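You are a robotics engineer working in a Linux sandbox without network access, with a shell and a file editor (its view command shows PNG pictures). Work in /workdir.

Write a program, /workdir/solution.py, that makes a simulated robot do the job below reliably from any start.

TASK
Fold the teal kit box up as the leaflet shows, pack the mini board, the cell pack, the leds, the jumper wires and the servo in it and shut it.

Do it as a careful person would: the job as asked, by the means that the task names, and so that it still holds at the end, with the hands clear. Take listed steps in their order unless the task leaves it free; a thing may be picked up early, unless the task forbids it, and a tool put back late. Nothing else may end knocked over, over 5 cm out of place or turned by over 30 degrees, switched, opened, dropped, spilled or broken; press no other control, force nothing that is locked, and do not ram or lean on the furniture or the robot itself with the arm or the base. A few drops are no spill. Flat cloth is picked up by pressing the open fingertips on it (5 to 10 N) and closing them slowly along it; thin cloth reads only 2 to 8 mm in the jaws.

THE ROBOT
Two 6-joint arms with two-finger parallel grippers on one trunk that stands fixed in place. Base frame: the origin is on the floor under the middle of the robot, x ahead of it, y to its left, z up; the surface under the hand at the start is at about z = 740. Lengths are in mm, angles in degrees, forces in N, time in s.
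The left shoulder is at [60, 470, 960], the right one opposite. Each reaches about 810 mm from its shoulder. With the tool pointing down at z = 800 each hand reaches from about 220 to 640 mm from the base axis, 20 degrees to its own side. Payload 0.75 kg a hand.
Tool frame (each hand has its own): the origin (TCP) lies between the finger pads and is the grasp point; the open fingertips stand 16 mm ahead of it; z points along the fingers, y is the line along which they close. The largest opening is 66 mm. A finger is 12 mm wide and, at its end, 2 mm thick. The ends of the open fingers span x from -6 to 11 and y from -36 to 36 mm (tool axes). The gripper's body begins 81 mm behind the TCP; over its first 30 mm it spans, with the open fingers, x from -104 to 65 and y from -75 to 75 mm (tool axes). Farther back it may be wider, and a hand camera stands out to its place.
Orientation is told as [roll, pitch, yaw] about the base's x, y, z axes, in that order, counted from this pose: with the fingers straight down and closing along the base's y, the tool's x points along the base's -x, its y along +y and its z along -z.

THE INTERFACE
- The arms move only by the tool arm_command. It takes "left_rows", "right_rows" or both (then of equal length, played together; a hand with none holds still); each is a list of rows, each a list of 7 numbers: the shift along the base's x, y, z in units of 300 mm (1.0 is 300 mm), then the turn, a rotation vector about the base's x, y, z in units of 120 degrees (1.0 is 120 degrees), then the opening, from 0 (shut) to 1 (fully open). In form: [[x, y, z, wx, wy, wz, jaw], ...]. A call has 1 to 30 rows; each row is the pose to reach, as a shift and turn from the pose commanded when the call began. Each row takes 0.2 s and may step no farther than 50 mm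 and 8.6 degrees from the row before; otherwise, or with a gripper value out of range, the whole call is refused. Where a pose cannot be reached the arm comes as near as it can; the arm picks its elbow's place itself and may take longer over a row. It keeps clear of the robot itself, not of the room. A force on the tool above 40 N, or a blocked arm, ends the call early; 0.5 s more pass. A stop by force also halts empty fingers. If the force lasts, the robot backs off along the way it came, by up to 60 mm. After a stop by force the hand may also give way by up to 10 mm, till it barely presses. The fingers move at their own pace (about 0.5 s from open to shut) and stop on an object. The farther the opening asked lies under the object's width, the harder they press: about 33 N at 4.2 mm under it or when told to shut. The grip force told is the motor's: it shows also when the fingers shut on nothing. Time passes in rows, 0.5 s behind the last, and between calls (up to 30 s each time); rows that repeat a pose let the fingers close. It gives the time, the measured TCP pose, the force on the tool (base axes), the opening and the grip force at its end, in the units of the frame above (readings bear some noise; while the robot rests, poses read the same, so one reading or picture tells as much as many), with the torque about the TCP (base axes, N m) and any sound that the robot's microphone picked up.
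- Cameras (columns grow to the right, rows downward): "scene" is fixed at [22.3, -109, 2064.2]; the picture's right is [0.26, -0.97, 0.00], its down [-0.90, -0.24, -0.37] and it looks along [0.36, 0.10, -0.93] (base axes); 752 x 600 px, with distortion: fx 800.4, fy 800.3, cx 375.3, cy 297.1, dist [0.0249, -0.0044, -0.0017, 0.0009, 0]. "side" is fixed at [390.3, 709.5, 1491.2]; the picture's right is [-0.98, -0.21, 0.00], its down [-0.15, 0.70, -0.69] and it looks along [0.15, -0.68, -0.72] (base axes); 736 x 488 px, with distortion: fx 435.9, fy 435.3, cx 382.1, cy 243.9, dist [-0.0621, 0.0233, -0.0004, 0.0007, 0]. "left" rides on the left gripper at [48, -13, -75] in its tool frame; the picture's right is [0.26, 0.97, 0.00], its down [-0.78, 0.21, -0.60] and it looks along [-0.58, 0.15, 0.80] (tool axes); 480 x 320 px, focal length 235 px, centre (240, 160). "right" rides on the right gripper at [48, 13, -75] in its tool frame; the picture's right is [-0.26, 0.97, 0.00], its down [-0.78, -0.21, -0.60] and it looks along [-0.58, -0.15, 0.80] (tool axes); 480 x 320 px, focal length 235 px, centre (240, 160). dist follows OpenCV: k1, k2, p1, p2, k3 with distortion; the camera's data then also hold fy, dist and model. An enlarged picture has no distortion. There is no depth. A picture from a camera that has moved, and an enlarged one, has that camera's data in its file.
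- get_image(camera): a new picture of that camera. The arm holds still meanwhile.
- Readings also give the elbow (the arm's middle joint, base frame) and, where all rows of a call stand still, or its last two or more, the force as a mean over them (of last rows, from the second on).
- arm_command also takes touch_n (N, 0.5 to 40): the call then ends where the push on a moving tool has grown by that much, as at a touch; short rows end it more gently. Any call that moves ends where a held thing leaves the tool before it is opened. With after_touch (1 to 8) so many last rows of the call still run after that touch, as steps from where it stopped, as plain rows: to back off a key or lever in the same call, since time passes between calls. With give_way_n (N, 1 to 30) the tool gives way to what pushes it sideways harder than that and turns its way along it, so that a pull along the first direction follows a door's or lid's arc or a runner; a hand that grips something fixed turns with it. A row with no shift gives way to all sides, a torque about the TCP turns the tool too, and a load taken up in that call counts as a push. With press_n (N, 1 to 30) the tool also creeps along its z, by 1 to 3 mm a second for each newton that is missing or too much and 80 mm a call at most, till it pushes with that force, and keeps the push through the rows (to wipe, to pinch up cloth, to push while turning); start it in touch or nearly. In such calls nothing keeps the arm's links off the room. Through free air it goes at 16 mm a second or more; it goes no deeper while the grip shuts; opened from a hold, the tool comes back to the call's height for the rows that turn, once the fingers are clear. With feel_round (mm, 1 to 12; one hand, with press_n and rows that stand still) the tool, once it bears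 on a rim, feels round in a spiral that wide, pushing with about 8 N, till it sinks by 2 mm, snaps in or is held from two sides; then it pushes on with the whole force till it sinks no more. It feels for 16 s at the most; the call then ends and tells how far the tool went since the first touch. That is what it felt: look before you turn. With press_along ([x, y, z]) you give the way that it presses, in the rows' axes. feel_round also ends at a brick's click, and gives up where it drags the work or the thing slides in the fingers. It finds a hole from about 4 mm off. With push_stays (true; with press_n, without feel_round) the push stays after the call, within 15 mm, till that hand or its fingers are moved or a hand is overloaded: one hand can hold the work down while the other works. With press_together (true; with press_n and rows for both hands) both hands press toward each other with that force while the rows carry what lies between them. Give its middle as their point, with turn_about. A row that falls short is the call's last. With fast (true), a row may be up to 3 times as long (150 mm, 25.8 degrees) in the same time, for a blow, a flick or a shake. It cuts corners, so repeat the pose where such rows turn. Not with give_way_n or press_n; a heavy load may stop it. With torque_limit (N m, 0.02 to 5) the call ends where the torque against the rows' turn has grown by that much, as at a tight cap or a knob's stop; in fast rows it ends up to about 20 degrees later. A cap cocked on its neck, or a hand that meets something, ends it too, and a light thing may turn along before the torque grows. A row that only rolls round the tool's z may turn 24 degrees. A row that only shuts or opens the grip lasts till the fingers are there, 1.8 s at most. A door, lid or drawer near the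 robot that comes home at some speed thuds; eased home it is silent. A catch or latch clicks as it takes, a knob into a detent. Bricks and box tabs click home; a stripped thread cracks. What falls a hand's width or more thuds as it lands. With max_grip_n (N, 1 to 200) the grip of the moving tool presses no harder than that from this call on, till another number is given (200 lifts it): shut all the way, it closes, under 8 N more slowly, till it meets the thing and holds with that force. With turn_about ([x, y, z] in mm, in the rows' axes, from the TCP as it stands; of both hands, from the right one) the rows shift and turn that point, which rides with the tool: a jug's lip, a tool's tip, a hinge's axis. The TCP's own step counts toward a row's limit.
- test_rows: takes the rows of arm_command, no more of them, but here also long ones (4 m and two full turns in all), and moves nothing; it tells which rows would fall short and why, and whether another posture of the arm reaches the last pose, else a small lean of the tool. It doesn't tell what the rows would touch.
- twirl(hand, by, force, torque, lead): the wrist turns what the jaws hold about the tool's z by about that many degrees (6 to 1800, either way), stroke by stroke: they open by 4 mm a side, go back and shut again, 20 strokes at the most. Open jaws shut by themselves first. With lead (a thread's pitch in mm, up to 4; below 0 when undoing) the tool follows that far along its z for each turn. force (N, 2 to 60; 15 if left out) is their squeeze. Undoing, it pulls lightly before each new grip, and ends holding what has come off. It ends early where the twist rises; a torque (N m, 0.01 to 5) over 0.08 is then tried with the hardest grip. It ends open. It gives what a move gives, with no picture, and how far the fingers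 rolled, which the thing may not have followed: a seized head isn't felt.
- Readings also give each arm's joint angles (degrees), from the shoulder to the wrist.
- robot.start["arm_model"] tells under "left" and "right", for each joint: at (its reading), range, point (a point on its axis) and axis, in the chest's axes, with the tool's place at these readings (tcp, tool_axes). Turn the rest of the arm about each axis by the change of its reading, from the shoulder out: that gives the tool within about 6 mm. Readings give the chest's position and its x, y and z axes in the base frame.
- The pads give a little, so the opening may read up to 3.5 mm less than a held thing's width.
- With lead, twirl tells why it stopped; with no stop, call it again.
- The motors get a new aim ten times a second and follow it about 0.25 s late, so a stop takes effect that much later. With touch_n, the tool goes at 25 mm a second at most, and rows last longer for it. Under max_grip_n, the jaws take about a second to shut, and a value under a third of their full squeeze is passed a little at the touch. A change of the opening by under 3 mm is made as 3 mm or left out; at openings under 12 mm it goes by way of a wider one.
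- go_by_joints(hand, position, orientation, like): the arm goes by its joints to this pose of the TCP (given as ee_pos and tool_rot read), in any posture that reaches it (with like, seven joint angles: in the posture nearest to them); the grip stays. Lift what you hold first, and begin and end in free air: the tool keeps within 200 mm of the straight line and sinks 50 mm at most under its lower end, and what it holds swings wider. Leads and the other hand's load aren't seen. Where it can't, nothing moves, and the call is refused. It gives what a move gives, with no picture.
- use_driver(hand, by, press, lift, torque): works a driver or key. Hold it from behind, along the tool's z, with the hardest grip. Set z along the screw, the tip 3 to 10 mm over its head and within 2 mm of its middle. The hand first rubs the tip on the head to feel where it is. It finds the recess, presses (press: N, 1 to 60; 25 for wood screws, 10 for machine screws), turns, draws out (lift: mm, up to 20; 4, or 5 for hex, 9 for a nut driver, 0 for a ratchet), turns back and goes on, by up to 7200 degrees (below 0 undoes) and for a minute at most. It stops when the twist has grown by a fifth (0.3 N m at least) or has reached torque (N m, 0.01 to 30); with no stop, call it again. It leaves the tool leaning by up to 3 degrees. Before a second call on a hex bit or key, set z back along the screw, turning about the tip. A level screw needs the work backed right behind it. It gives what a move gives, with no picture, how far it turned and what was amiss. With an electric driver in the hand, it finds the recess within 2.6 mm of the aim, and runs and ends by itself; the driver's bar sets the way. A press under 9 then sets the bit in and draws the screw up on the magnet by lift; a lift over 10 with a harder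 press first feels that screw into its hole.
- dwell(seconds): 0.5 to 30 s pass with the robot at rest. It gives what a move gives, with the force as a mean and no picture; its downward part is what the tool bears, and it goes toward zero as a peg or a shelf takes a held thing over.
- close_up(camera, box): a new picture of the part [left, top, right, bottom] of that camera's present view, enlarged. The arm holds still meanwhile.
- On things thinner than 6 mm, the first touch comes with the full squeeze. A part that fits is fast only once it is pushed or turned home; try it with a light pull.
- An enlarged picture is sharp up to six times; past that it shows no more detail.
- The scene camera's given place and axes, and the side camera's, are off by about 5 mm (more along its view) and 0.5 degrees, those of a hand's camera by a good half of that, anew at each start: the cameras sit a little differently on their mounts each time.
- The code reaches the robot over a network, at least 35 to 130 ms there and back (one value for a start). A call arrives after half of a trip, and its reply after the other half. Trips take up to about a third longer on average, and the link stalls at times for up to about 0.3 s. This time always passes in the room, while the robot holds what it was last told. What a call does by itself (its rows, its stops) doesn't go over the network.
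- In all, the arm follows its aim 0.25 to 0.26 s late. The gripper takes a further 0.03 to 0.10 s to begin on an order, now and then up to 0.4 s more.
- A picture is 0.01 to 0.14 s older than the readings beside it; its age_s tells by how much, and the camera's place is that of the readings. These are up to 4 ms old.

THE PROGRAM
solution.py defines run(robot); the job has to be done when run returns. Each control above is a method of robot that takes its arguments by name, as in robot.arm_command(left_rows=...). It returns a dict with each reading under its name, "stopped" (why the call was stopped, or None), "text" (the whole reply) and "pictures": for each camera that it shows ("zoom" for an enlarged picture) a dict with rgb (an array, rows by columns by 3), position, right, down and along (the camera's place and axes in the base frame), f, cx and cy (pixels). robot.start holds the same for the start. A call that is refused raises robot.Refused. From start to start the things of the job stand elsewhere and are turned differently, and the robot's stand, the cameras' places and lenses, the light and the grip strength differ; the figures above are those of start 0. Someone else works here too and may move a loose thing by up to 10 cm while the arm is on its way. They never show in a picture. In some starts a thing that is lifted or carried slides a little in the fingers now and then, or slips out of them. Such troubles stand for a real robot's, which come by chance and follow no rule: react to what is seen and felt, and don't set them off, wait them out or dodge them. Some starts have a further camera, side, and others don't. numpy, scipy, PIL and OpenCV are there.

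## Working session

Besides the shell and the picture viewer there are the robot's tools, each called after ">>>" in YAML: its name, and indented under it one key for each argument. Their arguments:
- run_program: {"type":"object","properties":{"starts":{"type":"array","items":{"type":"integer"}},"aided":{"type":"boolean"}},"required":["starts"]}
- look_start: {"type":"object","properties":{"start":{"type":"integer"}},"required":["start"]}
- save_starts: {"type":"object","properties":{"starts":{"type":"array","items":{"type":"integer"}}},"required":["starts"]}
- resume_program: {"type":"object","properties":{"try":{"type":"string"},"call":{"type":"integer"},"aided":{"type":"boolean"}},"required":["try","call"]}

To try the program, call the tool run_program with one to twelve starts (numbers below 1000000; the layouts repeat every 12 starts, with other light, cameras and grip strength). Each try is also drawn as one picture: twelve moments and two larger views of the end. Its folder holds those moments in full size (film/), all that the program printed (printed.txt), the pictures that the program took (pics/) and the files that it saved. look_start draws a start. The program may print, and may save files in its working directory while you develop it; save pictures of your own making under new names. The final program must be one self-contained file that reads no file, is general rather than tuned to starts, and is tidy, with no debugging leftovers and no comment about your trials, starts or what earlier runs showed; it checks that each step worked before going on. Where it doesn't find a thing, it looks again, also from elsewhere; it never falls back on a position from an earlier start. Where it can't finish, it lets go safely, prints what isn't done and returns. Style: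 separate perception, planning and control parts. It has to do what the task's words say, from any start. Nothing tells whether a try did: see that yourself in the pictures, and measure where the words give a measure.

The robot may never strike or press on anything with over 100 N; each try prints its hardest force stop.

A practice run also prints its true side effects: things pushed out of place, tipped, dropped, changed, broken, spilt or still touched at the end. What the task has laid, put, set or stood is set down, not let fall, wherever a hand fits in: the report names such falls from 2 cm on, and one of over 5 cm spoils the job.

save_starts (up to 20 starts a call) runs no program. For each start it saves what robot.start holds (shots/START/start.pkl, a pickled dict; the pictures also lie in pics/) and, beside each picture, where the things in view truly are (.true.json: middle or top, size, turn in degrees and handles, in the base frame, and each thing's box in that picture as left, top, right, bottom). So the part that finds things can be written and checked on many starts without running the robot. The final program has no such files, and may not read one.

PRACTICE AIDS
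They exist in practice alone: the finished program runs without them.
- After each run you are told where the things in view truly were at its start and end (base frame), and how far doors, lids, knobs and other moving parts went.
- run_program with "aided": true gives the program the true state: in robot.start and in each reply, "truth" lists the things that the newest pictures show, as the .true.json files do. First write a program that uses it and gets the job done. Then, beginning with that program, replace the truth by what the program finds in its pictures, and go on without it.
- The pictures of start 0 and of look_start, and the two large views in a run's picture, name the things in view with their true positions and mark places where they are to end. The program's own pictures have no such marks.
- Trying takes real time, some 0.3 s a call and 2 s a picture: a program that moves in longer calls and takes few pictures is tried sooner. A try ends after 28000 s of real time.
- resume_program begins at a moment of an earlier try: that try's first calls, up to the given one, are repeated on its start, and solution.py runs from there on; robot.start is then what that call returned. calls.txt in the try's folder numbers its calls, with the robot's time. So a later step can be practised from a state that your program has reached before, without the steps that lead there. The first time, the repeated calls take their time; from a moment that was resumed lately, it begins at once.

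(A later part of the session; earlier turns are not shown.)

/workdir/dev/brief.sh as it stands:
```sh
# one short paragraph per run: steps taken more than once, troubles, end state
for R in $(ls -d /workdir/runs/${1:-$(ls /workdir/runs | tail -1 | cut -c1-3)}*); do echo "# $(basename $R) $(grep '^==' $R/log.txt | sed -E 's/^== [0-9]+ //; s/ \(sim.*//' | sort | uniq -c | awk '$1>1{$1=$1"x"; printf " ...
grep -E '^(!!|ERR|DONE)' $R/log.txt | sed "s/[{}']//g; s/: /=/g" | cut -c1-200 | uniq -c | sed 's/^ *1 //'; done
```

>>> run_program:
  starts: [301,308,309,317,314,319,324,327,328,330,334,335]
  aided: true

```text
start 301: the program ran to its end; ended at 950 s after 611 calls; force stops 0; side effects: none; picture: runs/074_start301/film.png
truly, at the start (base frame, mm): teal kit box middle [393.0, 57.0, 741.0], turned 0.0 degrees; mini board middle [374.0, -249.0, 748.0], turned 89.0 degrees; teal kit box inside top [393.0, 58.0, 743.0], turned 0.0 degrees; cell pack middle [541.0, -192.0, 748.0], turned -86.0 degrees; leds middle [306.0, -263.0, 748.0], turned -120.0 degrees; jumper wires middle [489.0, -269.0, 748.0], turned -23.0 degrees; servo middle [565.0, -290.0, 749.0], turned 101.0 degrees; teal kit box left side middle [272.0, 58.0, 741.0], turned to 0.0 degrees (shut 90.0, open 0.0); teal kit box left front ear middle [271.0, -50.0, 741.0], turned to -0.0 degrees (shut 90.0, open 0.0); teal kit box left back ear middle [273.0, 165.0, 741.0], turned to 0.0 degrees (shut 90.0, open 0.0); teal kit box front wall middle [392.0, -54.0, 741.0], turned to -0.0 degrees (shut 90.0, open 0.0); teal kit box back wall middle [394.0, 168.0, 741.0], turned to -0.0 degrees (shut 90.0, open 0.0); teal kit box wall top middle [392.0, -86.0, 741.0], turned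 to -0.0 degrees (shut 90.0, open 0.0); teal kit box inner wall middle [391.0, -118.0, 741.0], turned to -0.0 degrees (shut 90.0, open 0.0); teal kit box right side middle [513.0, 56.0, 741.0], turned to -0.0 degrees (shut 90.0, open 0.0); teal kit box left lid wing middle [285.0, 277.0, 741.0], turned to 0.0 degrees (shut 90.0, open 0.0)
truly, at the end (base frame, mm): teal kit box middle [403.0, -130.0, 741.0], turned 0.0 degrees; mini board middle [365.0, -100.0, 751.0], turned -89.0 degrees; teal kit box inside top [403.0, -128.0, 743.0], turned 0.0 degrees; cell pack middle [449.0, -163.0, 751.0], turned -89.0 degrees; leds middle [404.0, -162.0, 751.0], turned 90.0 degrees; jumper wires middle [416.0, -98.0, 751.0], turned -90.0 degrees; servo middle [359.0, -166.0, 752.0], turned 91.0 degrees; green keycap middle [295.0, 542.0, 746.0], turned -88.0 degrees; white keycap middle [347.0, 543.0, 746.0], turned -96.0 degrees; purple keycap middle [295.0, 492.0, 746.0], turned -92.0 degrees; blue keycap middle [347.0, 493.0, 746.0], turned -94.0 degrees; pink keycap middle [399.0, 542.0, 746.0], turned -89.0 degrees; orange keycap middle [295.0, 443.0, 746.0], turned -87.0 degrees; yellow keycap middle [399.0, 493.0, 746.0], turned -83.0 degrees; red keycap middle [347.0, 443.0, 746.0], turned -90.0 degrees; keypad case middle [395.0, 663.0, 757.0], turned -90.0 degrees
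truly, parts that move: teal kit box left side turns from 90 (shut) to 0 (open) degrees: 0 at the start, 0 to 161.5 on the way, 90.7 at the end; teal kit box left front ear turns from 90 (shut) to 0 (open) degrees: -0 at the start, -74.4 to 170.8 on the way, 89.6 at the end; teal kit box left back ear turns from 90 (shut) to 0 (open) degrees: 0 at the start, -78.8 to 169.3 on the way, 89.5 at the end; teal kit box front wall turns from 90 (shut) to 0 (open) degrees: -0 at the start, -0 to 90.4 on the way, 89.5 at the end; teal kit box back wall turns from 90 (shut) to 0 (open) degrees: -0 at the start, -0.1 to 90.4 on the way, 87.9 at the end; teal kit box wall top turns from 90 (shut) to 0 (open) degrees: -0 at the start, -0.1 to 98.2 on the way, 88.8 at the end; teal kit box inner wall turns from 90 (shut) to 0 (open) degrees: -0 at the start, -0 to 109.4 on the way, 90.5 at the end; teal kit box right side turns from 90 (shut) to 0 (open) degrees: -0 at the start, -0 to 161.7 on the way, 89.6 at the end

start 308: the program ran to its end; ended at 922 s after 602 calls; force stops 0; side effects: none; picture: runs/074_start308/film.png
truly, at the start (base frame, mm): teal kit box middle [399.0, 109.0, 741.0], turned -5.0 degrees; mini board middle [374.0, -278.0, 748.0], turned 172.0 degrees; teal kit box inside top [399.0, 111.0, 743.0], turned -5.0 degrees; cell pack middle [507.0, -140.0, 748.0], turned 19.0 degrees; leds middle [584.0, -275.0, 748.0], turned -5.0 degrees; jumper wires middle [325.0, -191.0, 748.0], turned -91.0 degrees; servo middle [650.0, -153.0, 749.0], turned -31.0 degrees; teal kit box left front ear middle [269.0, 12.0, 741.0], turned to -0.0 degrees (shut 90.0, open 0.0); teal kit box left side middle [278.0, 119.0, 741.0], turned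 to 0.0 degrees (shut 90.0, open 0.0); teal kit box front wall middle [389.0, -1.0, 741.0], turned to -0.0 degrees (shut 90.0, open 0.0); teal kit box wall top middle [386.0, -34.0, 741.0], turned to -0.0 degrees (shut 90.0, open 0.0); teal kit box inner wall middle [384.0, -65.0, 741.0], turned to -0.0 degrees (shut 90.0, open 0.0); teal kit box left back ear middle [288.0, 226.0, 741.0], turned to 0.0 degrees (shut 90.0, open 0.0); teal kit box back wall middle [408.0, 219.0, 741.0], turned to -0.0 degrees (shut 90.0, open 0.0); teal kit box right front ear middle [510.0, -8.0, 741.0], turned to -0.0 degrees (shut 90.0, open 0.0); teal kit box right side middle [519.0, 99.0, 741.0], turned to -0.0 degrees (shut 90.0, open 0.0)
truly, at the end (base frame, mm): teal kit box middle [413.0, -122.0, 741.0], turned 0.0 degrees; mini board middle [373.0, -91.0, 751.0], turned 91.0 degrees; teal kit box inside top [413.0, -120.0, 743.0], turned 0.0 degrees; cell pack middle [461.0, -152.0, 751.0], turned 90.0 degrees; leds middle [418.0, -158.0, 751.0], turned -90.0 degrees; jumper wires middle [425.0, -89.0, 751.0], turned -90.0 degrees; servo middle [371.0, -157.0, 752.0], turned -90.0 degrees; purple keycap middle [345.0, 542.0, 746.0], turned -92.0 degrees; green keycap middle [345.0, 592.0, 746.0], turned -88.0 degrees; orange keycap middle [345.0, 492.0, 746.0], turned -87.0 degrees; blue keycap middle [397.0, 542.0, 746.0], turned -94.0 degrees; white keycap middle [397.0, 592.0, 746.0], turned -96.0 degrees; red keycap middle [397.0, 492.0, 746.0], turned -90.0 degrees; yellow keycap middle [449.0, 542.0, 746.0], turned -83.0 degrees; pink keycap middle [449.0, 592.0, 746.0], turned -89.0 degrees; keypad case middle [445.0, 712.0, 757.0], turned -90.0 degrees
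truly, parts that move: teal kit box left front ear turns from 90 (shut) to 0 (open) degrees: -0 at the start, -78.7 to 165.2 on the way, 89.6 at the end; teal kit box left side turns from 90 (shut) to 0 (open) degrees: 0 at the start, 0 to 161.8 on the way, 89.6 at the end; teal kit box front wall turns from 90 (shut) to 0 (open) degrees: -0 at the start, -0 to 90.4 on the way, 89.5 at the end; teal kit box wall top turns from 90 (shut) to 0 (open) degrees: -0 at the start, -0.1 to 98.1 on the way, 89.1 at the end; teal kit box inner wall turns from 90 (shut) to 0 (open) degrees: -0 at the start, -0.9 to 110.2 on the way, 90.2 at the end; teal kit box left back ear turns from 90 (shut) to 0 (open) degrees: 0 at the start, -78.8 to 169.2 on the way, 89.5 at the end; teal kit box back wall turns from 90 (shut) to 0 (open) degrees: -0 at the start, -0.1 to 90.4 on the way, 87.9 at the end; teal kit box right front ear turns from 90 (shut) to 0 (open) degrees: -0 at the start, -78.8 to 167.3 on the way, 89.6 at the end

start 309: the program ran to its end; ended at 872 s after 584 calls; force stops 0; side effects: none; picture: runs/074_start309/film.png
truly, at the start (base frame, mm): teal kit box middle [397.0, 6.0, 741.0], turned 20.0 degrees; mini board middle [438.0, -372.0, 748.0], turned -51.0 degrees; teal kit box inside top [396.0, 7.0, 743.0], turned 20.0 degrees; cell pack middle [437.0, -278.0, 748.0], turned -85.0 degrees; leds middle [303.0, -343.0, 748.0], turned 69.0 degrees; jumper wires middle [544.0, -240.0, 748.0], turned -45.0 degrees; servo middle [314.0, -211.0, 749.0], turned -50.0 degrees; teal kit box left side middle [283.0, -35.0, 741.0], turned to 0.0 degrees (shut 90.0, open 0.0); teal kit box left back ear middle [247.0, 66.0, 741.0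], turned to 0.0 degrees (shut 90.0, open 0.0); teal kit box left front ear middle [320.0, -136.0, 741.0], turned to -0.0 degrees (shut 90.0, open 0.0); teal kit box back wall middle [359.0, 110.0, 741.0], turned to -0.0 degrees (shut 90.0, open 0.0); teal kit box front wall middle [434.0, -98.0, 741.0], turned to -0.0 degrees (shut 90.0, open 0.0); teal kit box left lid wing middle [219.0, 175.0, 741.0], turned to 0.0 degrees (shut 90.0, open 0.0); teal kit box wall top middle [445.0, -129.0, 741.0], turned to -0.0 degrees (shut 90.0, open 0.0); teal kit box lid middle [323.0, 209.0, 741.0], turned to -0.0 degrees (shut 90.0, open 0.0); teal kit box inner wall middle [456.0, -159.0, 741.0], turned to -0.0 degrees (shut 90.0, open 0.0)
truly, at the end (base frame, mm): teal kit box middle [403.0, -127.0, 741.0], turned 1.0 degrees; mini board middle [365.0, -96.0, 751.0], turned -89.0 degrees; teal kit box inside top [403.0, -125.0, 743.0], turned 1.0 degrees; cell pack middle [450.0, -155.0, 751.0], turned -90.0 degrees; leds middle [404.0, -162.0, 751.0], turned 88.0 degrees; jumper wires middle [415.0, -95.0, 751.0], turned -89.0 degrees; servo middle [361.0, -166.0, 752.0], turned 91.0 degrees; green keycap middle [345.0, 492.0, 746.0], turned -88.0 degrees; white keycap middle [397.0, 492.0, 746.0], turned -96.0 degrees; purple keycap middle [345.0, 442.0, 746.0], turned -92.0 degrees; blue keycap middle [397.0, 442.0, 746.0], turned -94.0 degrees; keypad case middle [445.0, 612.0, 757.0], turned -90.0 degrees; pink keycap middle [449.0, 492.0, 746.0], turned -89.0 degrees; orange keycap middle [345.0, 392.0, 746.0], turned -87.0 degrees; yellow keycap middle [449.0, 442.0, 746.0], turned -83.0 degrees; red keycap middle [397.0, 392.0, 746.0], turned -90.0 degrees
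truly, parts that move: teal kit box left side turns from 90 (shut) to 0 (open) degrees: 0 at the start, 0 to 161.7 on the way, 89.7 at the end; teal kit box left back ear turns from 90 (shut) to 0 (open) degrees: 0 at the start, -78.9 to 166 on the way, 89.5 at the end; teal kit box left front ear turns from 90 (shut) to 0 (open) degrees: -0 at the start, -77.3 to 165.9 on the way, 89.6 at the end; teal kit box back wall turns from 90 (shut) to 0 (open) degrees: -0 at the start, -0.1 to 90.4 on the way, 87.9 at the end; teal kit box front wall turns from 90 (shut) to 0 (open) degrees: -0 at the start, -0 to 90.5 on the way, 89.5 at the end; teal kit box left lid wing turns from 90 (shut) to 0 (open) degrees: 0 at the start, 0 to 172 on the way, 88.3 at the end; teal kit box wall top turns from 90 (shut) to 0 (open) degrees: -0 at the start, -0.2 to 98.3 on the way, 88.8 at the end; teal kit box lid turns from 90 (shut) to 0 (open) degrees: -0 at the start, -0.6 to 93.9 on the way, 93.9 at the end

start 317: the program ran to its end; ended at 882 s after 584 calls; force stops 0; side effects: none; picture: runs/074_start317/film.png
truly, at the start (base frame, mm): teal kit box middle [484.0, 54.0, 741.0], turned -9.0 degrees; mini board middle [351.0, -266.0, 748.0], turned 45.0 degrees; teal kit box inside top [485.0, 56.0, 743.0], turned -9.0 degrees; cell pack middle [464.0, -201.0, 748.0], turned 157.0 degrees; leds middle [620.0, -281.0, 748.0], turned 96.0 degrees; jumper wires middle [469.0, -364.0, 748.0], turned 36.0 degrees; servo middle [512.0, -283.0, 749.0], turned -125.0 degrees; teal kit box left front ear middle [349.0, -34.0, 741.0], turned to -0.0 degrees (shut 90.0, open 0.0); teal kit box left side middle [365.0, 73.0, 741.0], turned to 0.0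 degrees (shut 90.0, open 0.0); teal kit box front wall middle [468.0, -55.0, 741.0], turned to -0.0 degrees (shut 90.0, open 0.0); teal kit box wall top middle [463.0, -87.0, 741.0], turned to -0.0 degrees (shut 90.0, open 0.0); teal kit box inner wall middle [458.0, -119.0, 741.0], turned to -0.0 degrees (shut 90.0, open 0.0); teal kit box left back ear middle [381.0, 179.0, 741.0], turned to 0.0 degrees (shut 90.0, open 0.0); teal kit box back wall middle [501.0, 164.0, 741.0], turned to -0.0 degrees (shut 90.0, open 0.0); teal kit box right front ear middle [587.0, -70.0, 741.0], turned to -0.0 degrees (shut 90.0, open 0.0); teal kit box right side middle [604.0, 36.0, 741.0], turned to -0.0 degrees (shut 90.0, open 0.0)
truly, at the end (base frame, mm): teal kit box middle [407.0, -131.0, 741.0], turned 0.0 degrees; mini board middle [366.0, -98.0, 751.0], turned 91.0 degrees; teal kit box inside top [407.0, -129.0, 743.0], turned 0.0 degrees; cell pack middle [452.0, -163.0, 751.0], turned 89.0 degrees; leds middle [406.0, -167.0, 751.0], turned 90.0 degrees; jumper wires middle [416.0, -96.0, 751.0], turned 91.0 degrees; servo middle [358.0, -169.0, 752.0], turned -90.0 degrees; green keycap middle [345.0, 492.0, 746.0], turned -88.0 degrees; white keycap middle [397.0, 493.0, 746.0], turned -96.0 degrees; purple keycap middle [345.0, 442.0, 746.0], turned -92.0 degrees; blue keycap middle [397.0, 443.0, 746.0], turned -94.0 degrees; pink keycap middle [449.0, 492.0, 746.0], turned -89.0 degrees; orange keycap middle [345.0, 393.0, 746.0], turned -87.0 degrees; yellow keycap middle [449.0, 443.0, 746.0], turned -83.0 degrees; red keycap middle [397.0, 393.0, 746.0], turned -90.0 degrees; brass knob middle [515.0, 472.0, 748.0], turned -90.0 degrees
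truly, parts that move: teal kit box left front ear turns from 90 (shut) to 0 (open) degrees: -0 at the start, -77.1 to 166.4 on the way, 89.6 at the end; teal kit box left side turns from 90 (shut) to 0 (open) degrees: 0 at the start, 0 to 161.5 on the way, 89.7 at the end; teal kit box front wall turns from 90 (shut) to 0 (open) degrees: -0 at the start, -0 to 90.5 on the way, 89.5 at the end; teal kit box wall top turns from 90 (shut) to 0 (open) degrees: -0 at the start, -0.1 to 98.2 on the way, 88.8 at the end; teal kit box inner wall turns from 90 (shut) to 0 (open) degrees: -0 at the start, -0.8 to 110.1 on the way, 90.5 at the end; teal kit box left back ear turns from 90 (shut) to 0 (open) degrees: 0 at the start, -78.3 to 165.8 on the way, 89.6 at the end; teal kit box back wall turns from 90 (shut) to 0 (open) degrees: -0 at the start, -0.1 to 90.4 on the way, 87.9 at the end; teal kit box right front ear turns from 90 (shut) to 0 (open) degrees: -0 at the start, -78.8 to 165 on the way, 89.6 at the end

start 314: the program ran to its end; ended at 991 s after 639 calls; force stops 1, the hardest at 48 N; side effects: none; picture: runs/074_start314/film.png
truly, at the start (base frame, mm): teal kit box middle [349.0, 37.0, 741.0], turned -27.0 degrees; mini board middle [294.0, -330.0, 748.0], turned -123.0 degrees; teal kit box inside top [349.0, 39.0, 743.0], turned -27.0 degrees; cell pack middle [311.0, -251.0, 748.0], turned 6.0 degrees; leds middle [389.0, -262.0, 748.0], turned -54.0 degrees; jumper wires middle [439.0, -334.0, 748.0], turned 14.0 degrees; servo middle [602.0, -218.0, 749.0], turned -34.0 degrees; teal kit box front wall middle [299.0, -62.0, 741.0], turned to -0.0 degrees (shut 90.0, open 0.0); teal kit box right side middle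 [456.0, -17.0, 741.0], turned to -0.0 degrees (shut 90.0, open 0.0); teal kit box back wall middle [398.0, 136.0, 741.0], turned to -0.0 degrees (shut 90.0, open 0.0); teal kit box left side middle [241.0, 91.0, 741.0], turned to 0.0 degrees (shut 90.0, open 0.0); teal kit box wall top middle [284.0, -91.0, 741.0], turned to -0.0 degrees (shut 90.0, open 0.0); teal kit box right front ear middle [408.0, -113.0, 741.0], turned to -0.0 degrees (shut 90.0, open 0.0); teal kit box left front ear middle [193.0, -5.0, 741.0], turned to -0.0 degrees (shut 90.0, open 0.0); teal kit box inner wall middle [270.0, -119.0, 741.0], turned to -0.0 degrees (shut 90.0, open 0.0); teal kit box right back ear middle [505.0, 79.0, 741.0], turned to 0.0 degrees (shut 90.0, open 0.0)
truly, at the end (base frame, mm): teal kit box middle [404.0, -124.0, 741.0], turned 1.0 degrees; mini board middle [365.0, -91.0, 751.0], turned 91.0 degrees; teal kit box inside top [404.0, -122.0, 743.0], turned 1.0 degrees; cell pack middle [450.0, -153.0, 751.0], turned 92.0 degrees; leds middle [409.0, -160.0, 751.0], turned 91.0 degrees; jumper wires middle [415.0, -90.0, 751.0], turned 91.0 degrees; green keycap middle [295.0, 542.0, 746.0], turned -88.0 degrees; white keycap middle [347.0, 542.0, 746.0], turned -96.0 degrees; purple keycap middle [295.0, 492.0, 746.0], turned -92.0 degrees; blue keycap middle [347.0, 492.0, 746.0], turned -94.0 degrees; pink keycap middle [399.0, 542.0, 746.0], turned -89.0 degrees; yellow keycap middle [399.0, 492.0, 746.0], turned -83.0 degrees; orange keycap middle [295.0, 442.0, 746.0], turned -87.0 degrees; red keycap middle [347.0, 442.0, 746.0], turned -90.0 degrees; keypad case middle [395.0, 662.0, 757.0], turned -90.0 degrees; brass knob middle [465.0, 522.0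, 748.0], turned -90.0 degrees
truly, parts that move: teal kit box front wall turns from 90 (shut) to 0 (open) degrees: -0 at the start, -0.1 to 90.4 on the way, 89.5 at the end; teal kit box right side turns from 90 (shut) to 0 (open) degrees: -0 at the start, -0 to 161.9 on the way, 89.7 at the end; teal kit box back wall turns from 90 (shut) to 0 (open) degrees: -0 at the start, -0.1 to 90.4 on the way, 87.9 at the end; teal kit box left side turns from 90 (shut) to 0 (open) degrees: 0 at the start, 0 to 161.6 on the way, 89.7 at the end; teal kit box wall top turns from 90 (shut) to 0 (open) degrees: -0 at the start, -0.1 to 98.4 on the way, 89.1 at the end; teal kit box right front ear turns from 90 (shut) to 0 (open) degrees: -0 at the start, -78.9 to 165.7 on the way, 89.6 at the end; teal kit box left front ear turns from 90 (shut) to 0 (open) degrees: -0 at the start, -78.1 to 166 on the way, 89.6 at the end; teal kit box inner wall turns from 90 (shut) to 0 (open) degrees: -0 at the start, -0.9 to 111.4 on the way, 90.2 at the end
pack the mini board: stopped in row 4 (right hand): the force on the tool passed its limit at 48 N (the readings are from after the stop); the commanded pose is now the measured one

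start 319: the program ran to its end; ended at 900 s after 579 calls; force stops 0; side effects: none; picture: runs/074_start319/film.png
truly, at the start (base frame, mm): teal kit box middle [408.0, 71.0, 741.0], turned -17.0 degrees; mini board middle [266.0, -293.0, 748.0], turned -140.0 degrees; teal kit box inside top [409.0, 73.0, 743.0], turned -17.0 degrees; cell pack middle [355.0, -231.0, 748.0], turned -18.0 degrees; leds middle [535.0, -279.0, 748.0], turned 28.0 degrees; jumper wires middle [507.0, -176.0, 748.0], turned 33.0 degrees; servo middle [459.0, -353.0, 749.0], turned 84.0 degrees; teal kit box front wall middle [376.0, -35.0, 741.0], turned to -0.0 degrees (shut 90.0, open 0.0); teal kit box wall top middle [367.0, -66.0, 741.0], turned to -0.0 degrees (shut 90.0, open 0.0); teal kit box left front ear middle [262.0, 2.0, 741.0], turned to -0.0 degrees (shut 90.0, open 0.0); teal kit box left side middle [293.0, 106.0, 741.0], turned to 0.0 degrees (shut 90.0, open 0.0); teal kit box inner wall middle [358.0, -97.0, 741.0], turned to -0.0 degrees (shut 90.0, open 0.0); teal kit box right front ear middle [493.0, -67.0, 741.0], turned to -0.0 degrees (shut 90.0, open 0.0); teal kit box right side middle [524.0, 36.0, 741.0], turned to -0.0 degrees (shut 90.0, open 0.0); teal kit box back wall middle [440.0, 177.0, 741.0], turned to -0.0 degrees (shut 90.0, open 0.0); teal kit box left back ear middle [324.0, 209.0, 741.0], turned to 0.0 degrees (shut 90.0, open 0.0)
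truly, at the end (base frame, mm): teal kit box middle [398.0, -135.0, 741.0], turned 0.0 degrees; mini board middle [361.0, -104.0, 751.0], turned -90.0 degrees; teal kit box inside top [398.0, -133.0, 743.0], turned 0.0 degrees; cell pack middle [444.0, -167.0, 751.0], turned -90.0 degrees; leds middle [399.0, -172.0, 751.0], turned 91.0 degrees; jumper wires middle [411.0, -102.0, 751.0], turned -90.0 degrees; servo middle [351.0, -173.0, 752.0], turned 90.0 degrees; green keycap middle [295.0, 542.0, 746.0], turned -88.0 degrees; white keycap middle [347.0, 542.0, 746.0], turned -96.0 degrees; purple keycap middle [295.0, 492.0, 746.0], turned -92.0 degrees; blue keycap middle [347.0, 492.0, 746.0], turned -94.0 degrees; pink keycap middle [399.0, 542.0, 746.0], turned -89.0 degrees; keypad case middle [395.0, 662.0, 757.0], turned -90.0 degrees; yellow keycap middle [399.0, 492.0, 746.0], turned -83.0 degrees; orange keycap middle [295.0, 442.0, 746.0], turned -87.0 degrees; red keycap middle [347.0, 442.0, 746.0], turned -90.0 degrees
truly, parts that move: teal kit box front wall turns from 90 (shut) to 0 (open) degrees: -0 at the start, -0 to 90.4 on the way, 89.5 at the end; teal kit box wall top turns from 90 (shut) to 0 (open) degrees: -0 at the start, -0.1 to 98.2 on the way, 88.6 at the end; teal kit box left front ear turns from 90 (shut) to 0 (open) degrees: -0 at the start, -77.9 to 168.5 on the way, 89.6 at the end; teal kit box left side turns from 90 (shut) to 0 (open) degrees: 0 at the start, 0 to 161.8 on the way, 89.6 at the end; teal kit box inner wall turns from 90 (shut) to 0 (open) degrees: -0 at the start, -1.4 to 109.7 on the way, 90.7 at the end; teal kit box right front ear turns from 90 (shut) to 0 (open) degrees: -0 at the start, -78.9 to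 166.4 on the way, 89.6 at the end; teal kit box right side turns from 90 (shut) to 0 (open) degrees: -0 at the start, -0 to 161.8 on the way, 89.9 at the end; teal kit box back wall turns from 90 (shut) to 0 (open) degrees: -0 at the start, -0.1 to 90.4 on the way, 87.9 at the end

start 324: the program ran to its end; ended at 899 s after 600 calls; force stops 0; side effects: none; picture: runs/074_start324/film.png
truly, at the start (base frame, mm): teal kit box middle [443.0, 68.0, 741.0], turned 9.0 degrees; mini board middle [384.0, -216.0, 748.0], turned -107.0 degrees; teal kit box inside top [443.0, 70.0, 743.0], turned 9.0 degrees; cell pack middle [647.0, -316.0, 748.0], turned -90.0 degrees; leds middle [450.0, -325.0, 748.0], turned -126.0 degrees; jumper wires middle [676.0, -205.0, 748.0], turned 17.0 degrees; servo middle [485.0, -204.0, 749.0], turned 90.0 degrees; teal kit box left side middle [324.0, 50.0, 741.0], turned to 0.0 degrees (shut 90.0, open 0.0); teal kit box left back ear middle [308.0, 156.0, 741.0], turned to 0.0 degrees (shut 90.0, open 0.0); teal kit box left front ear middle [340.0, -56.0, 741.0], turned to -0.0 degrees (shut 90.0, open 0.0); teal kit box back wall middle [426.0, 178.0, 741.0], turned to -0.0 degrees (shut 90.0, open 0.0); teal kit box front wall middle [460.0, -41.0, 741.0], turned to -0.0 degrees (shut 90.0, open 0.0); teal kit box wall top middle [465.0, -73.0, 741.0], turned to -0.0 degrees (shut 90.0, open 0.0); teal kit box left lid wing middle [302.0, 269.0, 741.0], turned to 0.0 degrees (shut 90.0, open 0.0); teal kit box right side middle [562.0, 87.0, 741.0], turned to -0.0 degrees (shut 90.0, open 0.0); teal kit box inner wall middle [470.0, -105.0, 741.0], turned to -0.0 degrees (shut 90.0, open 0.0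)
truly, at the end (base frame, mm): teal kit box middle [407.0, -125.0, 741.0], turned 2.0 degrees; mini board middle [364.0, -93.0, 751.0], turned -89.0 degrees; teal kit box inside top [407.0, -123.0, 743.0], turned 2.0 degrees; cell pack middle [454.0, -151.0, 751.0], turned -88.0 degrees; leds middle [409.0, -160.0, 751.0], turned -89.0 degrees; jumper wires middle [415.0, -92.0, 751.0], turned 92.0 degrees; servo middle [365.0, -162.0, 752.0], turned 92.0 degrees; green keycap middle [395.0, 542.0, 746.0], turned -88.0 degrees; purple keycap middle [395.0, 492.0, 746.0], turned -92.0 degrees; white keycap middle [447.0, 543.0, 746.0], turned -96.0 degrees; orange keycap middle [395.0, 443.0, 746.0], turned -87.0 degrees; blue keycap middle [447.0, 493.0, 746.0], turned -94.0 degrees; red keycap middle [447.0, 443.0, 746.0], turned -90.0 degrees; pink keycap middle [499.0, 542.0, 746.0], turned -89.0 degrees; yellow keycap middle [499.0, 493.0, 746.0], turned -83.0 degrees; keypad case middle [495.0, 663.0, 757.0], turned -90.0 degrees
truly, parts that move: teal kit box left side turns from 90 (shut) to 0 (open) degrees: 0 at the start, 0 to 161.7 on the way, 89.7 at the end; teal kit box left back ear turns from 90 (shut) to 0 (open) degrees: 0 at the start, -78.8 to 165.2 on the way, 89.5 at the end; teal kit box left front ear turns from 90 (shut) to 0 (open) degrees: -0 at the start, -78.8 to 167.5 on the way, 89.6 at the end; teal kit box back wall turns from 90 (shut) to 0 (open) degrees: -0 at the start, -0.1 to 90.5 on the way, 87.9 at the end; teal kit box front wall turns from 90 (shut) to 0 (open) degrees: -0 at the start, -0 to 90.5 on the way, 89.5 at the end; teal kit box wall top turns from 90 (shut) to 0 (open) degrees: -0 at the start, -0.1 to 98.2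 on the way, 88.9 at the end; teal kit box left lid wing turns from 90 (shut) to 0 (open) degrees: 0 at the start, -0.2 to 172 on the way, 88.7 at the end; teal kit box right side turns from 90 (shut) to 0 (open) degrees: -0 at the start, -0 to 161.7 on the way, 89.7 at the end

start 327: the program ran to its end; ended at 883 s after 595 calls; force stops 0; side effects: none; picture: runs/074_start327/film.png
truly, at the start (base frame, mm): teal kit box middle [418.0, -10.0, 741.0], turned 15.0 degrees; mini board middle [305.0, -261.0, 748.0], turned -114.0 degrees; teal kit box inside top [418.0, -8.0, 743.0], turned 15.0 degrees; cell pack middle [378.0, -361.0, 748.0], turned 47.0 degrees; leds middle [527.0, -285.0, 748.0], turned 68.0 degrees; jumper wires middle [276.0, -380.0, 748.0], turned -96.0 degrees; servo middle [467.0, -368.0, 749.0], turned 82.0 degrees; teal kit box left side middle [301.0, -40.0, 741.0], turned to 0.0 degrees (shut 90.0, open 0.0); teal kit box left back ear middle [275.0, 64.0, 741.0], turned to 0.0 degrees (shut 90.0, open 0.0); teal kit box left front ear middle [329.0, -144.0, 741.0], turned to -0.0 degrees (shut 90.0, open 0.0); teal kit box back wall middle [390.0, 97.0, 741.0], turned to -0.0 degrees (shut 90.0, open 0.0); teal kit box front wall middle [446.0, -117.0, 741.0], turned to -0.0 degrees (shut 90.0, open 0.0); teal kit box left lid wing middle [257.0, 175.0, 741.0], turned to 0.0 degrees (shut 90.0, open 0.0); teal kit box wall top middle [454.0, -149.0, 741.0], turned to -0.0 degrees (shut 90.0, open 0.0); teal kit box inner wall middle [462.0, -179.0, 741.0], turned to -0.0 degrees (shut 90.0, open 0.0); teal kit box lid middle [364.0, 199.0, 741.0], turned to 0.0 degrees (shut 90.0, open 0.0)
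truly, at the end (base frame, mm): teal kit box middle [404.0, -129.0, 741.0], turned 0.0 degrees; mini board middle [366.0, -95.0, 751.0], turned 90.0 degrees; teal kit box inside top [404.0, -127.0, 743.0], turned 0.0 degrees; cell pack middle [450.0, -157.0, 751.0], turned 90.0 degrees; leds middle [404.0, -162.0, 751.0], turned 90.0 degrees; servo middle [358.0, -166.0, 752.0], turned 90.0 degrees; keypad case middle [395.0, 563.0, 757.0], turned -90.0 degrees; green keycap middle [295.0, 442.0, 746.0], turned -88.0 degrees; white keycap middle [347.0, 443.0, 746.0], turned -96.0 degrees; pink keycap middle [399.0, 442.0, 746.0], turned -89.0 degrees; purple keycap middle [295.0, 392.0, 746.0], turned -92.0 degrees; blue keycap middle [347.0, 393.0, 746.0], turned -94.0 degrees; switch holder middle [345.0, 738.0, 747.0], turned -90.0 degrees; yellow keycap middle [399.0, 393.0, 746.0], turned -83.0 degrees; orange keycap middle [295.0, 343.0, 746.0], turned -87.0 degrees; brass knob middle [465.0, 422.0, 748.0], turned -90.0 degrees
truly, parts that move: teal kit box left side turns from 90 (shut) to 0 (open) degrees: 0 at the start, 0 to 161.7 on the way, 89.7 at the end; teal kit box left back ear turns from 90 (shut) to 0 (open) degrees: 0 at the start, -78.9 to 165.2 on the way, 89.6 at the end; teal kit box left front ear turns from 90 (shut) to 0 (open) degrees: -0 at the start, -78.7 to 165.7 on the way, 89.6 at the end; teal kit box back wall turns from 90 (shut) to 0 (open) degrees: -0 at the start, -0.1 to 90.4 on the way, 87.9 at the end; teal kit box front wall turns from 90 (shut) to 0 (open) degrees: -0 at the start, -0 to 90.4 on the way, 89.5 at the end; teal kit box left lid wing turns from 90 (shut) to 0 (open) degrees: 0 at the start, 0 to 172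 on the way, 88.3 at the end; teal kit box wall top turns from 90 (shut) to 0 (open) degrees: -0 at the start, -0.1 to 97.3 on the way, 89.1 at the end; teal kit box inner wall turns from 90 (shut) to 0 (open) degrees: -0 at the start, -0.7 to 107.5 on the way, 90.1 at the end

start 328: the program ran to its end; ended at 985 s after 686 calls; force stops 0; side effects: none; picture: runs/074_start328/film.png
truly, at the start (base frame, mm): teal kit box middle [438.0, 108.0, 741.0], turned 13.0 degrees; mini board middle [393.0, -211.0, 748.0], turned -26.0 degrees; teal kit box inside top [437.0, 110.0, 743.0], turned 13.0 degrees; cell pack middle [513.0, -192.0, 748.0], turned -170.0 degrees; leds middle [639.0, -224.0, 748.0], turned 82.0 degrees; jumper wires middle [629.0, -72.0, 748.0], turned -138.0 degrees; servo middle [306.0, -224.0, 749.0], turned -157.0 degrees; teal kit box left side middle [320.0, 81.0, 741.0], turned to 0.0 degrees (shut 90.0, open 0.0); teal kit box left back ear middle [296.0, 185.0, 741.0], turned to 0.0 degrees (shut 90.0, open 0.0); teal kit box left front ear middle [346.0, -24.0, 741.0], turned to -0.0 degrees (shut 90.0, open 0.0); teal kit box inner wall middle [478.0, -62.0, 741.0], turned to -0.0 degrees (shut 90.0, open 0.0); teal kit box wall top middle [471.0, -31.0, 741.0], turned to -0.0 degrees (shut 90.0, open 0.0); teal kit box back wall middle [412.0, 216.0, 741.0], turned to -0.0 degrees (shut 90.0, open 0.0); teal kit box front wall middle [463.0, 1.0, 741.0], turned to -0.0 degrees (shut 90.0, open 0.0); teal kit box left lid wing middle [281.0, 297.0, 741.0], turned to 0.0 degrees (shut 90.0, open 0.0); teal kit box lid middle [388.0, 319.0, 741.0], turned to 0.0 degrees (shut 90.0, open 0.0)
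truly, at the end (base frame, mm): teal kit box middle [405.0, -125.0, 741.0], turned 1.0 degrees; mini board middle [366.0, -97.0, 751.0], turned 92.0 degrees; teal kit box inside top [405.0, -123.0, 743.0], turned 1.0 degrees; cell pack middle [451.0, -157.0, 751.0], turned -89.0 degrees; leds middle [572.0, -253.0, 748.0], turned 90.0 degrees; jumper wires middle [417.0, -93.0, 751.0], turned -90.0 degrees; servo middle [362.0, -166.0, 752.0], turned -89.0 degrees; purple keycap middle [345.0, 542.0, 746.0], turned -92.0 degrees; green keycap middle [345.0, 592.0, 746.0], turned -88.0 degrees; orange keycap middle [345.0, 492.0, 746.0], turned -87.0 degrees; blue keycap middle [397.0, 542.0, 746.0], turned -94.0 degrees; white keycap middle [397.0, 592.0, 746.0], turned -96.0 degrees; red keycap middle [397.0, 492.0, 746.0], turned -90.0 degrees; yellow keycap middle [449.0, 542.0, 746.0], turned -83.0 degrees; pink keycap middle [449.0, 592.0, 746.0], turned -89.0 degrees; brass knob middle [515.0, 572.0, 748.0], turned -90.0 degrees
truly, parts that move: teal kit box left side turns from 90 (shut) to 0 (open) degrees: 0 at the start, 0 to 161.5 on the way, 89.9 at the end; teal kit box left back ear turns from 90 (shut) to 0 (open) degrees: 0 at the start, -78.5 to 164.9 on the way, 85.8 at the end; teal kit box left front ear turns from 90 (shut) to 0 (open) degrees: -0 at the start, -78.1 to 165.3 on the way, 89.6 at the end; teal kit box inner wall turns from 90 (shut) to 0 (open) degrees: -0 at the start, -1.1 to 110.2 on the way, 88.4 at the end; teal kit box wall top turns from 90 (shut) to 0 (open) degrees: -0 at the start, -0.1 to 97.9 on the way, 90.9 at the end; teal kit box back wall turns from 90 (shut) to 0 (open) degrees: -0 at the start, -0.1 to 29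 on the way, 27.9 at the end; teal kit box front wall turns from 90 (shut) to 0 (open) degrees: -0 at the start, -0 to 90.4 on the way, 89.5 at the end; teal kit box left lid wing turns from 90 (shut) to 0 (open) degrees: 0 at the start, 0 to 172 on the way, 87.9 at the end

start 330: the program ran to its end; ended at 906 s after 603 calls; force stops 0; side effects: none; picture: runs/074_start330/film.png
truly, at the start (base frame, mm): teal kit box middle [460.0, 51.0, 741.0], turned -7.0 degrees; mini board middle [296.0, -380.0, 748.0], turned -113.0 degrees; teal kit box inside top [460.0, 53.0, 743.0], turned -7.0 degrees; cell pack middle [621.0, -248.0, 748.0], turned -58.0 degrees; leds middle [452.0, -369.0, 748.0], turned 60.0 degrees; jumper wires middle [614.0, -358.0, 748.0], turned -109.0 degrees; servo middle [320.0, -274.0, 749.0], turned 125.0 degrees; teal kit box left side middle [340.0, 65.0, 741.0], turned to 0.0 degrees (shut 90.0, open 0.0); teal kit box left front ear middle [328.0, -42.0, 741.0], turned to -0.0 degrees (shut 90.0, open 0.0); teal kit box front wall middle [447.0, -59.0, 741.0], turned to -0.0 degrees (shut 90.0, open 0.0); teal kit box left back ear middle [353.0, 172.0, 741.0], turned to 0.0 degrees (shut 90.0, open 0.0); teal kit box wall top middle [443.0, -91.0, 741.0], turned to -0.0 degrees (shut 90.0, open 0.0); teal kit box inner wall middle [440.0, -123.0, 741.0], turned to -0.0 degrees (shut 90.0, open 0.0); teal kit box back wall middle [473.0, 161.0, 741.0], turned to -0.0 degrees (shut 90.0, open 0.0); teal kit box right side middle [580.0, 37.0, 741.0], turned to -0.0 degrees (shut 90.0, open 0.0); teal kit box right front ear middle [567.0, -70.0, 741.0], turned to -0.0 degrees (shut 90.0, open 0.0)
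truly, at the end (base frame, mm): teal kit box middle [401.0, -130.0, 741.0], turned 0.0 degrees; mini board middle [360.0, -104.0, 751.0], turned -90.0 degrees; teal kit box inside top [401.0, -129.0, 743.0], turned 0.0 degrees; cell pack middle [444.0, -162.0, 751.0], turned -91.0 degrees; leds middle [400.0, -168.0, 751.0], turned 90.0 degrees; jumper wires middle [411.0, -100.0, 751.0], turned -91.0 degrees; servo middle [354.0, -166.0, 752.0], turned 89.0 degrees; green keycap middle [345.0, 492.0, 746.0], turned -88.0 degrees; white keycap middle [397.0, 493.0, 746.0], turned -96.0 degrees; keypad case middle [445.0, 613.0, 757.0], turned -90.0 degrees; purple keycap middle [345.0, 442.0, 746.0], turned -92.0 degrees; blue keycap middle [397.0, 443.0, 746.0], turned -94.0 degrees; pink keycap middle [449.0, 492.0, 746.0], turned -89.0 degrees; orange keycap middle [345.0, 393.0, 746.0], turned -87.0 degrees; yellow keycap middle [449.0, 443.0, 746.0], turned -83.0 degrees; red keycap middle [397.0, 393.0, 746.0], turned -90.0 degrees
truly, parts that move: teal kit box left side turns from 90 (shut) to 0 (open) degrees: 0 at the start, 0 to 161.9 on the way, 89.9 at the end; teal kit box left front ear turns from 90 (shut) to 0 (open) degrees: -0 at the start, -76.6 to 170.2 on the way, 89.6 at the end; teal kit box front wall turns from 90 (shut) to 0 (open) degrees: -0 at the start, -0 to 90.4 on the way, 89.5 at the end; teal kit box left back ear turns from 90 (shut) to 0 (open) degrees: 0 at the start, -78.8 to 164.1 on the way, 89.5 at the end; teal kit box wall top turns from 90 (shut) to 0 (open) degrees: -0 at the start, -0.1 to 98.5 on the way, 88.3 at the end; teal kit box inner wall turns from 90 (shut) to 0 (open) degrees: -0 at the start, -1.3 to 109.6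 on the way, 91 at the end; teal kit box back wall turns from 90 (shut) to 0 (open) degrees: -0 at the start, -0.1 to 90.4 on the way, 87.9 at the end; teal kit box right side turns from 90 (shut) to 0 (open) degrees: -0 at the start, -0 to 161.7 on the way, 89.6 at the end

start 334: the program ran to its end; ended at 944 s after 645 calls; force stops 0; side effects: none; picture: runs/074_start334/film.png
truly, at the start (base frame, mm): teal kit box middle [412.0, 95.0, 741.0], turned -18.0 degrees; mini board middle [282.0, -230.0, 748.0], turned 164.0 degrees; teal kit box inside top [413.0, 96.0, 743.0], turned -18.0 degrees; cell pack middle [422.0, -317.0, 748.0], turned 13.0 degrees; leds middle [617.0, -209.0, 748.0], turned -172.0 degrees; jumper wires middle [460.0, -177.0, 748.0], turned -87.0 degrees; servo middle [513.0, -286.0, 749.0], turned 89.0 degrees; teal kit box left front ear middle [264.0, 30.0, 741.0], turned to -0.0 degrees (shut 90.0, open 0.0); teal kit box left side middle [297.0, 132.0, 741.0], turned to 0.0 degrees (shut 90.0, open 0.0); teal kit box front wall middle [378.0, -11.0, 741.0], turned to -0.0 degrees (shut 90.0, open 0.0); teal kit box wall top middle [368.0, -41.0, 741.0], turned to -0.0 degrees (shut 90.0, open 0.0); teal kit box inner wall middle [358.0, -72.0, 741.0], turned to -0.0 degrees (shut 90.0, open 0.0); teal kit box left back ear middle [331.0, 234.0, 741.0], turned to 0.0 degrees (shut 90.0, open 0.0); teal kit box right front ear middle [493.0, -45.0, 741.0], turned to -0.0 degrees (shut 90.0, open 0.0); teal kit box back wall middle [447.0, 200.0, 741.0], turned to -0.0 degrees (shut 90.0, open 0.0); teal kit box right side middle [527.0, 57.0, 741.0], turned to -0.0 degrees (shut 90.0, open 0.0)
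truly, at the end (base frame, mm): teal kit box middle [405.0, -134.0, 741.0], turned -1.0 degrees; mini board middle [368.0, -102.0, 751.0], turned -90.0 degrees; teal kit box inside top [405.0, -133.0, 743.0], turned -1.0 degrees; cell pack middle [454.0, -164.0, 751.0], turned 90.0 degrees; leds middle [407.0, -169.0, 751.0], turned -91.0 degrees; jumper wires middle [420.0, -100.0, 751.0], turned -90.0 degrees; servo middle [359.0, -173.0, 752.0], turned 88.0 degrees; green keycap middle [295.0, 542.0, 746.0], turned -88.0 degrees; white keycap middle [347.0, 542.0, 746.0], turned -96.0 degrees; purple keycap middle [295.0, 492.0, 746.0], turned -92.0 degrees; blue keycap middle [347.0, 492.0, 746.0], turned -94.0 degrees; pink keycap middle [399.0, 542.0, 746.0], turned -89.0 degrees; keypad case middle [395.0, 662.0, 757.0], turned -90.0 degrees; yellow keycap middle [399.0, 492.0, 746.0], turned -83.0 degrees; orange keycap middle [295.0, 442.0, 746.0], turned -87.0 degrees; red keycap middle [347.0, 442.0, 746.0], turned -90.0 degrees
truly, parts that move: teal kit box left front ear turns from 90 (shut) to 0 (open) degrees: -0 at the start, -77.5 to 166.4 on the way, 89.6 at the end; teal kit box left side turns from 90 (shut) to 0 (open) degrees: 0 at the start, 0 to 161.8 on the way, 89.6 at the end; teal kit box front wall turns from 90 (shut) to 0 (open) degrees: -0 at the start, -0.1 to 90.4 on the way, 89.5 at the end; teal kit box wall top turns from 90 (shut) to 0 (open) degrees: -0 at the start, -0.1 to 98.2 on the way, 89.5 at the end; teal kit box inner wall turns from 90 (shut) to 0 (open) degrees: -0 at the start, -0 to 110.5 on the way, 89.8 at the end; teal kit box left back ear turns from 90 (shut) to 0 (open) degrees: 0 at the start, -78.8 to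 169.1 on the way, 89.5 at the end; teal kit box right front ear turns from 90 (shut) to 0 (open) degrees: -0 at the start, -78.8 to 165.9 on the way, 89.6 at the end; teal kit box back wall turns from 90 (shut) to 0 (open) degrees: -0 at the start, -0.1 to 90.4 on the way, 88 at the end
pack the leds: the leds is not in the fingers

start 335: the program ran to its end; ended at 974 s after 654 calls; force stops 0; side effects: none; picture: runs/074_start335/film.png
truly, at the start (base frame, mm): teal kit box middle [472.0, 147.0, 741.0], turned -18.0 degrees; mini board middle [519.0, -233.0, 748.0], turned 2.0 degrees; teal kit box inside top [473.0, 148.0, 743.0], turned -18.0 degrees; cell pack middle [499.0, -135.0, 748.0], turned 92.0 degrees; leds middle [392.0, -205.0, 748.0], turned 14.0 degrees; jumper wires middle [671.0, -125.0, 748.0], turned 53.0 degrees; servo middle [617.0, -213.0, 749.0], turned 166.0 degrees; teal kit box left front ear middle [324.0, 83.0, 741.0], turned to -0.0 degrees (shut 90.0, open 0.0); teal kit box front wall middle [437.0, 42.0, 741.0], turned to -0.0 degrees (shut 90.0, open 0.0); teal kit box left side middle [358.0, 185.0, 741.0], turned to 0.0 degrees (shut 90.0, open 0.0); teal kit box wall top middle [427.0, 11.0, 741.0], turned to -0.0 degrees (shut 90.0, open 0.0); teal kit box inner wall middle [417.0, -19.0, 741.0], turned to -0.0 degrees (shut 90.0, open 0.0); teal kit box left back ear middle [392.0, 287.0, 741.0], turned to 0.0 degrees (shut 90.0, open 0.0); teal kit box right front ear middle [553.0, 7.0, 741.0], turned to -0.0 degrees (shut 90.0, open 0.0); teal kit box back wall middle [508.0, 252.0, 741.0], turned to -0.0 degrees (shut 90.0, open 0.0); teal kit box right side middle [587.0, 109.0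, 741.0], turned to -0.0 degrees (shut 90.0, open 0.0)
truly, at the end (base frame, mm): teal kit box middle [399.0, -129.0, 741.0], turned -1.0 degrees; mini board middle [358.0, -96.0, 751.0], turned 90.0 degrees; teal kit box inside top [399.0, -128.0, 743.0], turned -1.0 degrees; cell pack middle [446.0, -160.0, 751.0], turned -91.0 degrees; leds middle [405.0, -163.0, 751.0], turned -92.0 degrees; jumper wires middle [412.0, -96.0, 751.0], turned 89.0 degrees; servo middle [356.0, -164.0, 752.0], turned 90.0 degrees; purple keycap middle [395.0, 542.0, 746.0], turned -92.0 degrees; green keycap middle [395.0, 592.0, 746.0], turned -88.0 degrees; orange keycap middle [395.0, 492.0, 746.0], turned -87.0 degrees; blue keycap middle [447.0, 542.0, 746.0], turned -94.0 degrees; white keycap middle [447.0, 592.0, 746.0], turned -96.0 degrees; red keycap middle [447.0, 492.0, 746.0], turned -90.0 degrees; yellow keycap middle [499.0, 542.0, 746.0], turned -83.0 degrees; pink keycap middle [499.0, 592.0, 746.0], turned -89.0 degrees; keypad case middle [495.0, 712.0, 757.0], turned -90.0 degrees
truly, parts that move: teal kit box left front ear turns from 90 (shut) to 0 (open) degrees: -0 at the start, -78.8 to 168.1 on the way, 89.6 at the end; teal kit box front wall turns from 90 (shut) to 0 (open) degrees: -0 at the start, -0 to 90.5 on the way, 89.5 at the end; teal kit box left side turns from 90 (shut) to 0 (open) degrees: 0 at the start, 0 to 161.6 on the way, 89.6 at the end; teal kit box wall top turns from 90 (shut) to 0 (open) degrees: -0 at the start, -0.1 to 98.1 on the way, 89.8 at the end; teal kit box inner wall turns from 90 (shut) to 0 (open) degrees: -0 at the start, -1.2 to 110.1 on the way, 89.5 at the end; teal kit box left back ear turns from 90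 (shut) to 0 (open) degrees: 0 at the start, -78.8 to 168.5 on the way, 89.5 at the end; teal kit box right front ear turns from 90 (shut) to 0 (open) degrees: -0 at the start, -78.8 to 166.9 on the way, 89.6 at the end; teal kit box back wall turns from 90 (shut) to 0 (open) degrees: -0 at the start, -0.1 to 90.5 on the way, 87.9 at the end
pack the cell pack: the cell pack is not in the fingers
```

```bash
cd /workdir && sh dev/brief.sh 074; cat runs/074_start328/printed.txt | tail -30; grep -n '^==' runs/074_start328/log.txt | tail -20
```

```text
# 074_start301 2x fold the near wall; 
DONE 611 sim 949 real 480 NW=91, nfe=90, nbe=90, FW=90, BW=88, WT=89, IW=90, FAR=90, nwg=89, LID=94, fbe=90, fwg=88, ffe=90, TK=86
# 074_start308 2x pack the servo; 
DONE 602 sim 922 real 471 nfe=90, NW=90, FW=90, WT=89, IW=90, nbe=90, BW=88, ffe=90, FAR=90, TK=86, LID=94, nwg=88, fbe=90, fwg=89
# 074_start309 
DONE 584 sim 872 real 448 NW=90, nbe=90, nfe=90, BW=88, FW=90, nwg=88, WT=89, LID=94, IW=90, fbe=90, FAR=90, fwg=89, ffe=90, TK=86
# 074_start314 3x pack the mini board; 
!! pack the mini board=stopped in row 4 (right hand)=the force on the tool passed its limit at 48 N (the readings are from after the stop); the commanded pose is now the measured one
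DONE 639 sim 991 real 516 FW=90, FAR=90, BW=88, NW=90, WT=89, ffe=90, nfe=90, IW=90, fbe=90, nbe=90, LID=94, nwg=88, fwg=89, TK=86
# 074_start317 
!! scene sees servo None None None
DONE 584 sim 882 real 447 nfe=90, NW=90, FW=90, WT=89, IW=90, nbe=90, BW=88, ffe=90, FAR=90, LID=94, nwg=88, fbe=90, fwg=89, TK=85
# 074_start319 
DONE 579 sim 900 real 456 FW=90, WT=89, nfe=90, NW=90, IW=91, ffe=90, FAR=90, BW=88, nbe=90, LID=94, nwg=88, fbe=90, fwg=89, TK=86
# 074_start324 2x pack the cell pack; 
!! scene sees jumper wires [-0.5 -2. ] 2 [70. 30. 16.]
DONE 600 sim 899 real 461 NW=90, nbe=90, nfe=90, BW=88, FW=90, WT=89, nwg=89, FAR=90, IW=90, TK=86, LID=94, fbe=90, fwg=88, ffe=90
# 074_start327 
DONE 595 sim 883 real 473 NW=90, nbe=90, nfe=90, BW=88, FW=90, nwg=88, WT=89, IW=90, LID=94, fbe=90, FAR=90, fwg=89, ffe=90, TK=86
# 074_start328 2x fold the near wall; 7x pack the leds; 
ERR Trouble(could not pack the leds) take:93 < take:74 < work:87 < go:94
# 074_start330 2x pack the cell pack; 
!! scene sees servo None None None
DONE 603 sim 906 real 469 NW=90, nfe=90, FW=90, nbe=90, WT=88, IW=91, BW=88, FAR=90, ffe=90, LID=94, nwg=88, fbe=90, fwg=89, TK=86
# 074_start334 2x move the box for the front; 2x pack the leds; 
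!! pack the leds=the leds is not in the fingers
!! scene sees leds [ 1.7 -0.5] -1 [48. 34. 17.]
DONE 645 sim 944 real 503 nfe=90, NW=90, FW=90, WT=90, IW=90, nbe=90, ffe=90, BW=88, FAR=90, LID=94, nwg=88, fbe=90, fwg=89, TK=86
# 074_start335 2x pack the cell pack; 2x pack the jumper wires; 
!! pack the cell pack=the cell pack is not in the fingers
DONE 654 sim 974 real 501 nfe=90, FW=90, NW=90, WT=90, IW=90, nbe=90, ffe=90, BW=88, FAR=90, nwg=88, LID=94, fbe=90, fwg=89, TK=86
257:== 319 fold the far front ear (sim 447 real 236)
272:== 337 square the walls (sim 481 real 250)
290:== 358 crease the wall's top (sim 510 real 263)
307:== 378 fold the front wall (sim 544 real 278)
346:== 422 move the box for the near wing (sim 612 real 306)
355:== 433 fold the near wing (sim 628 real 316)
377:== 458 fold the far wing (sim 668 real 337)
398:== 483 crease the tuck (sim 706 real 360)
415:== 504 fold the back wall (sim 739 real 381)
426:== 520 pack the servo (sim 773 real 401)
443:== 539 pack the mini board (sim 798 real 415)
460:== 558 pack the jumper wires (sim 823 real 428)
477:== 577 pack the cell pack (sim 848 real 442)
494:== 596 pack the leds (sim 872 real 457)
507:== 611 pack the leds (sim 891 real 468)
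520:== 626 pack the leds (sim 909 real 478)
533:== 641 pack the leds (sim 928 real 487)
546:== 656 pack the leds (sim 947 real 497)
559:== 671 pack the leds (sim 966 real 507)
572:== 686 pack the leds (sim 984 real 516)
```

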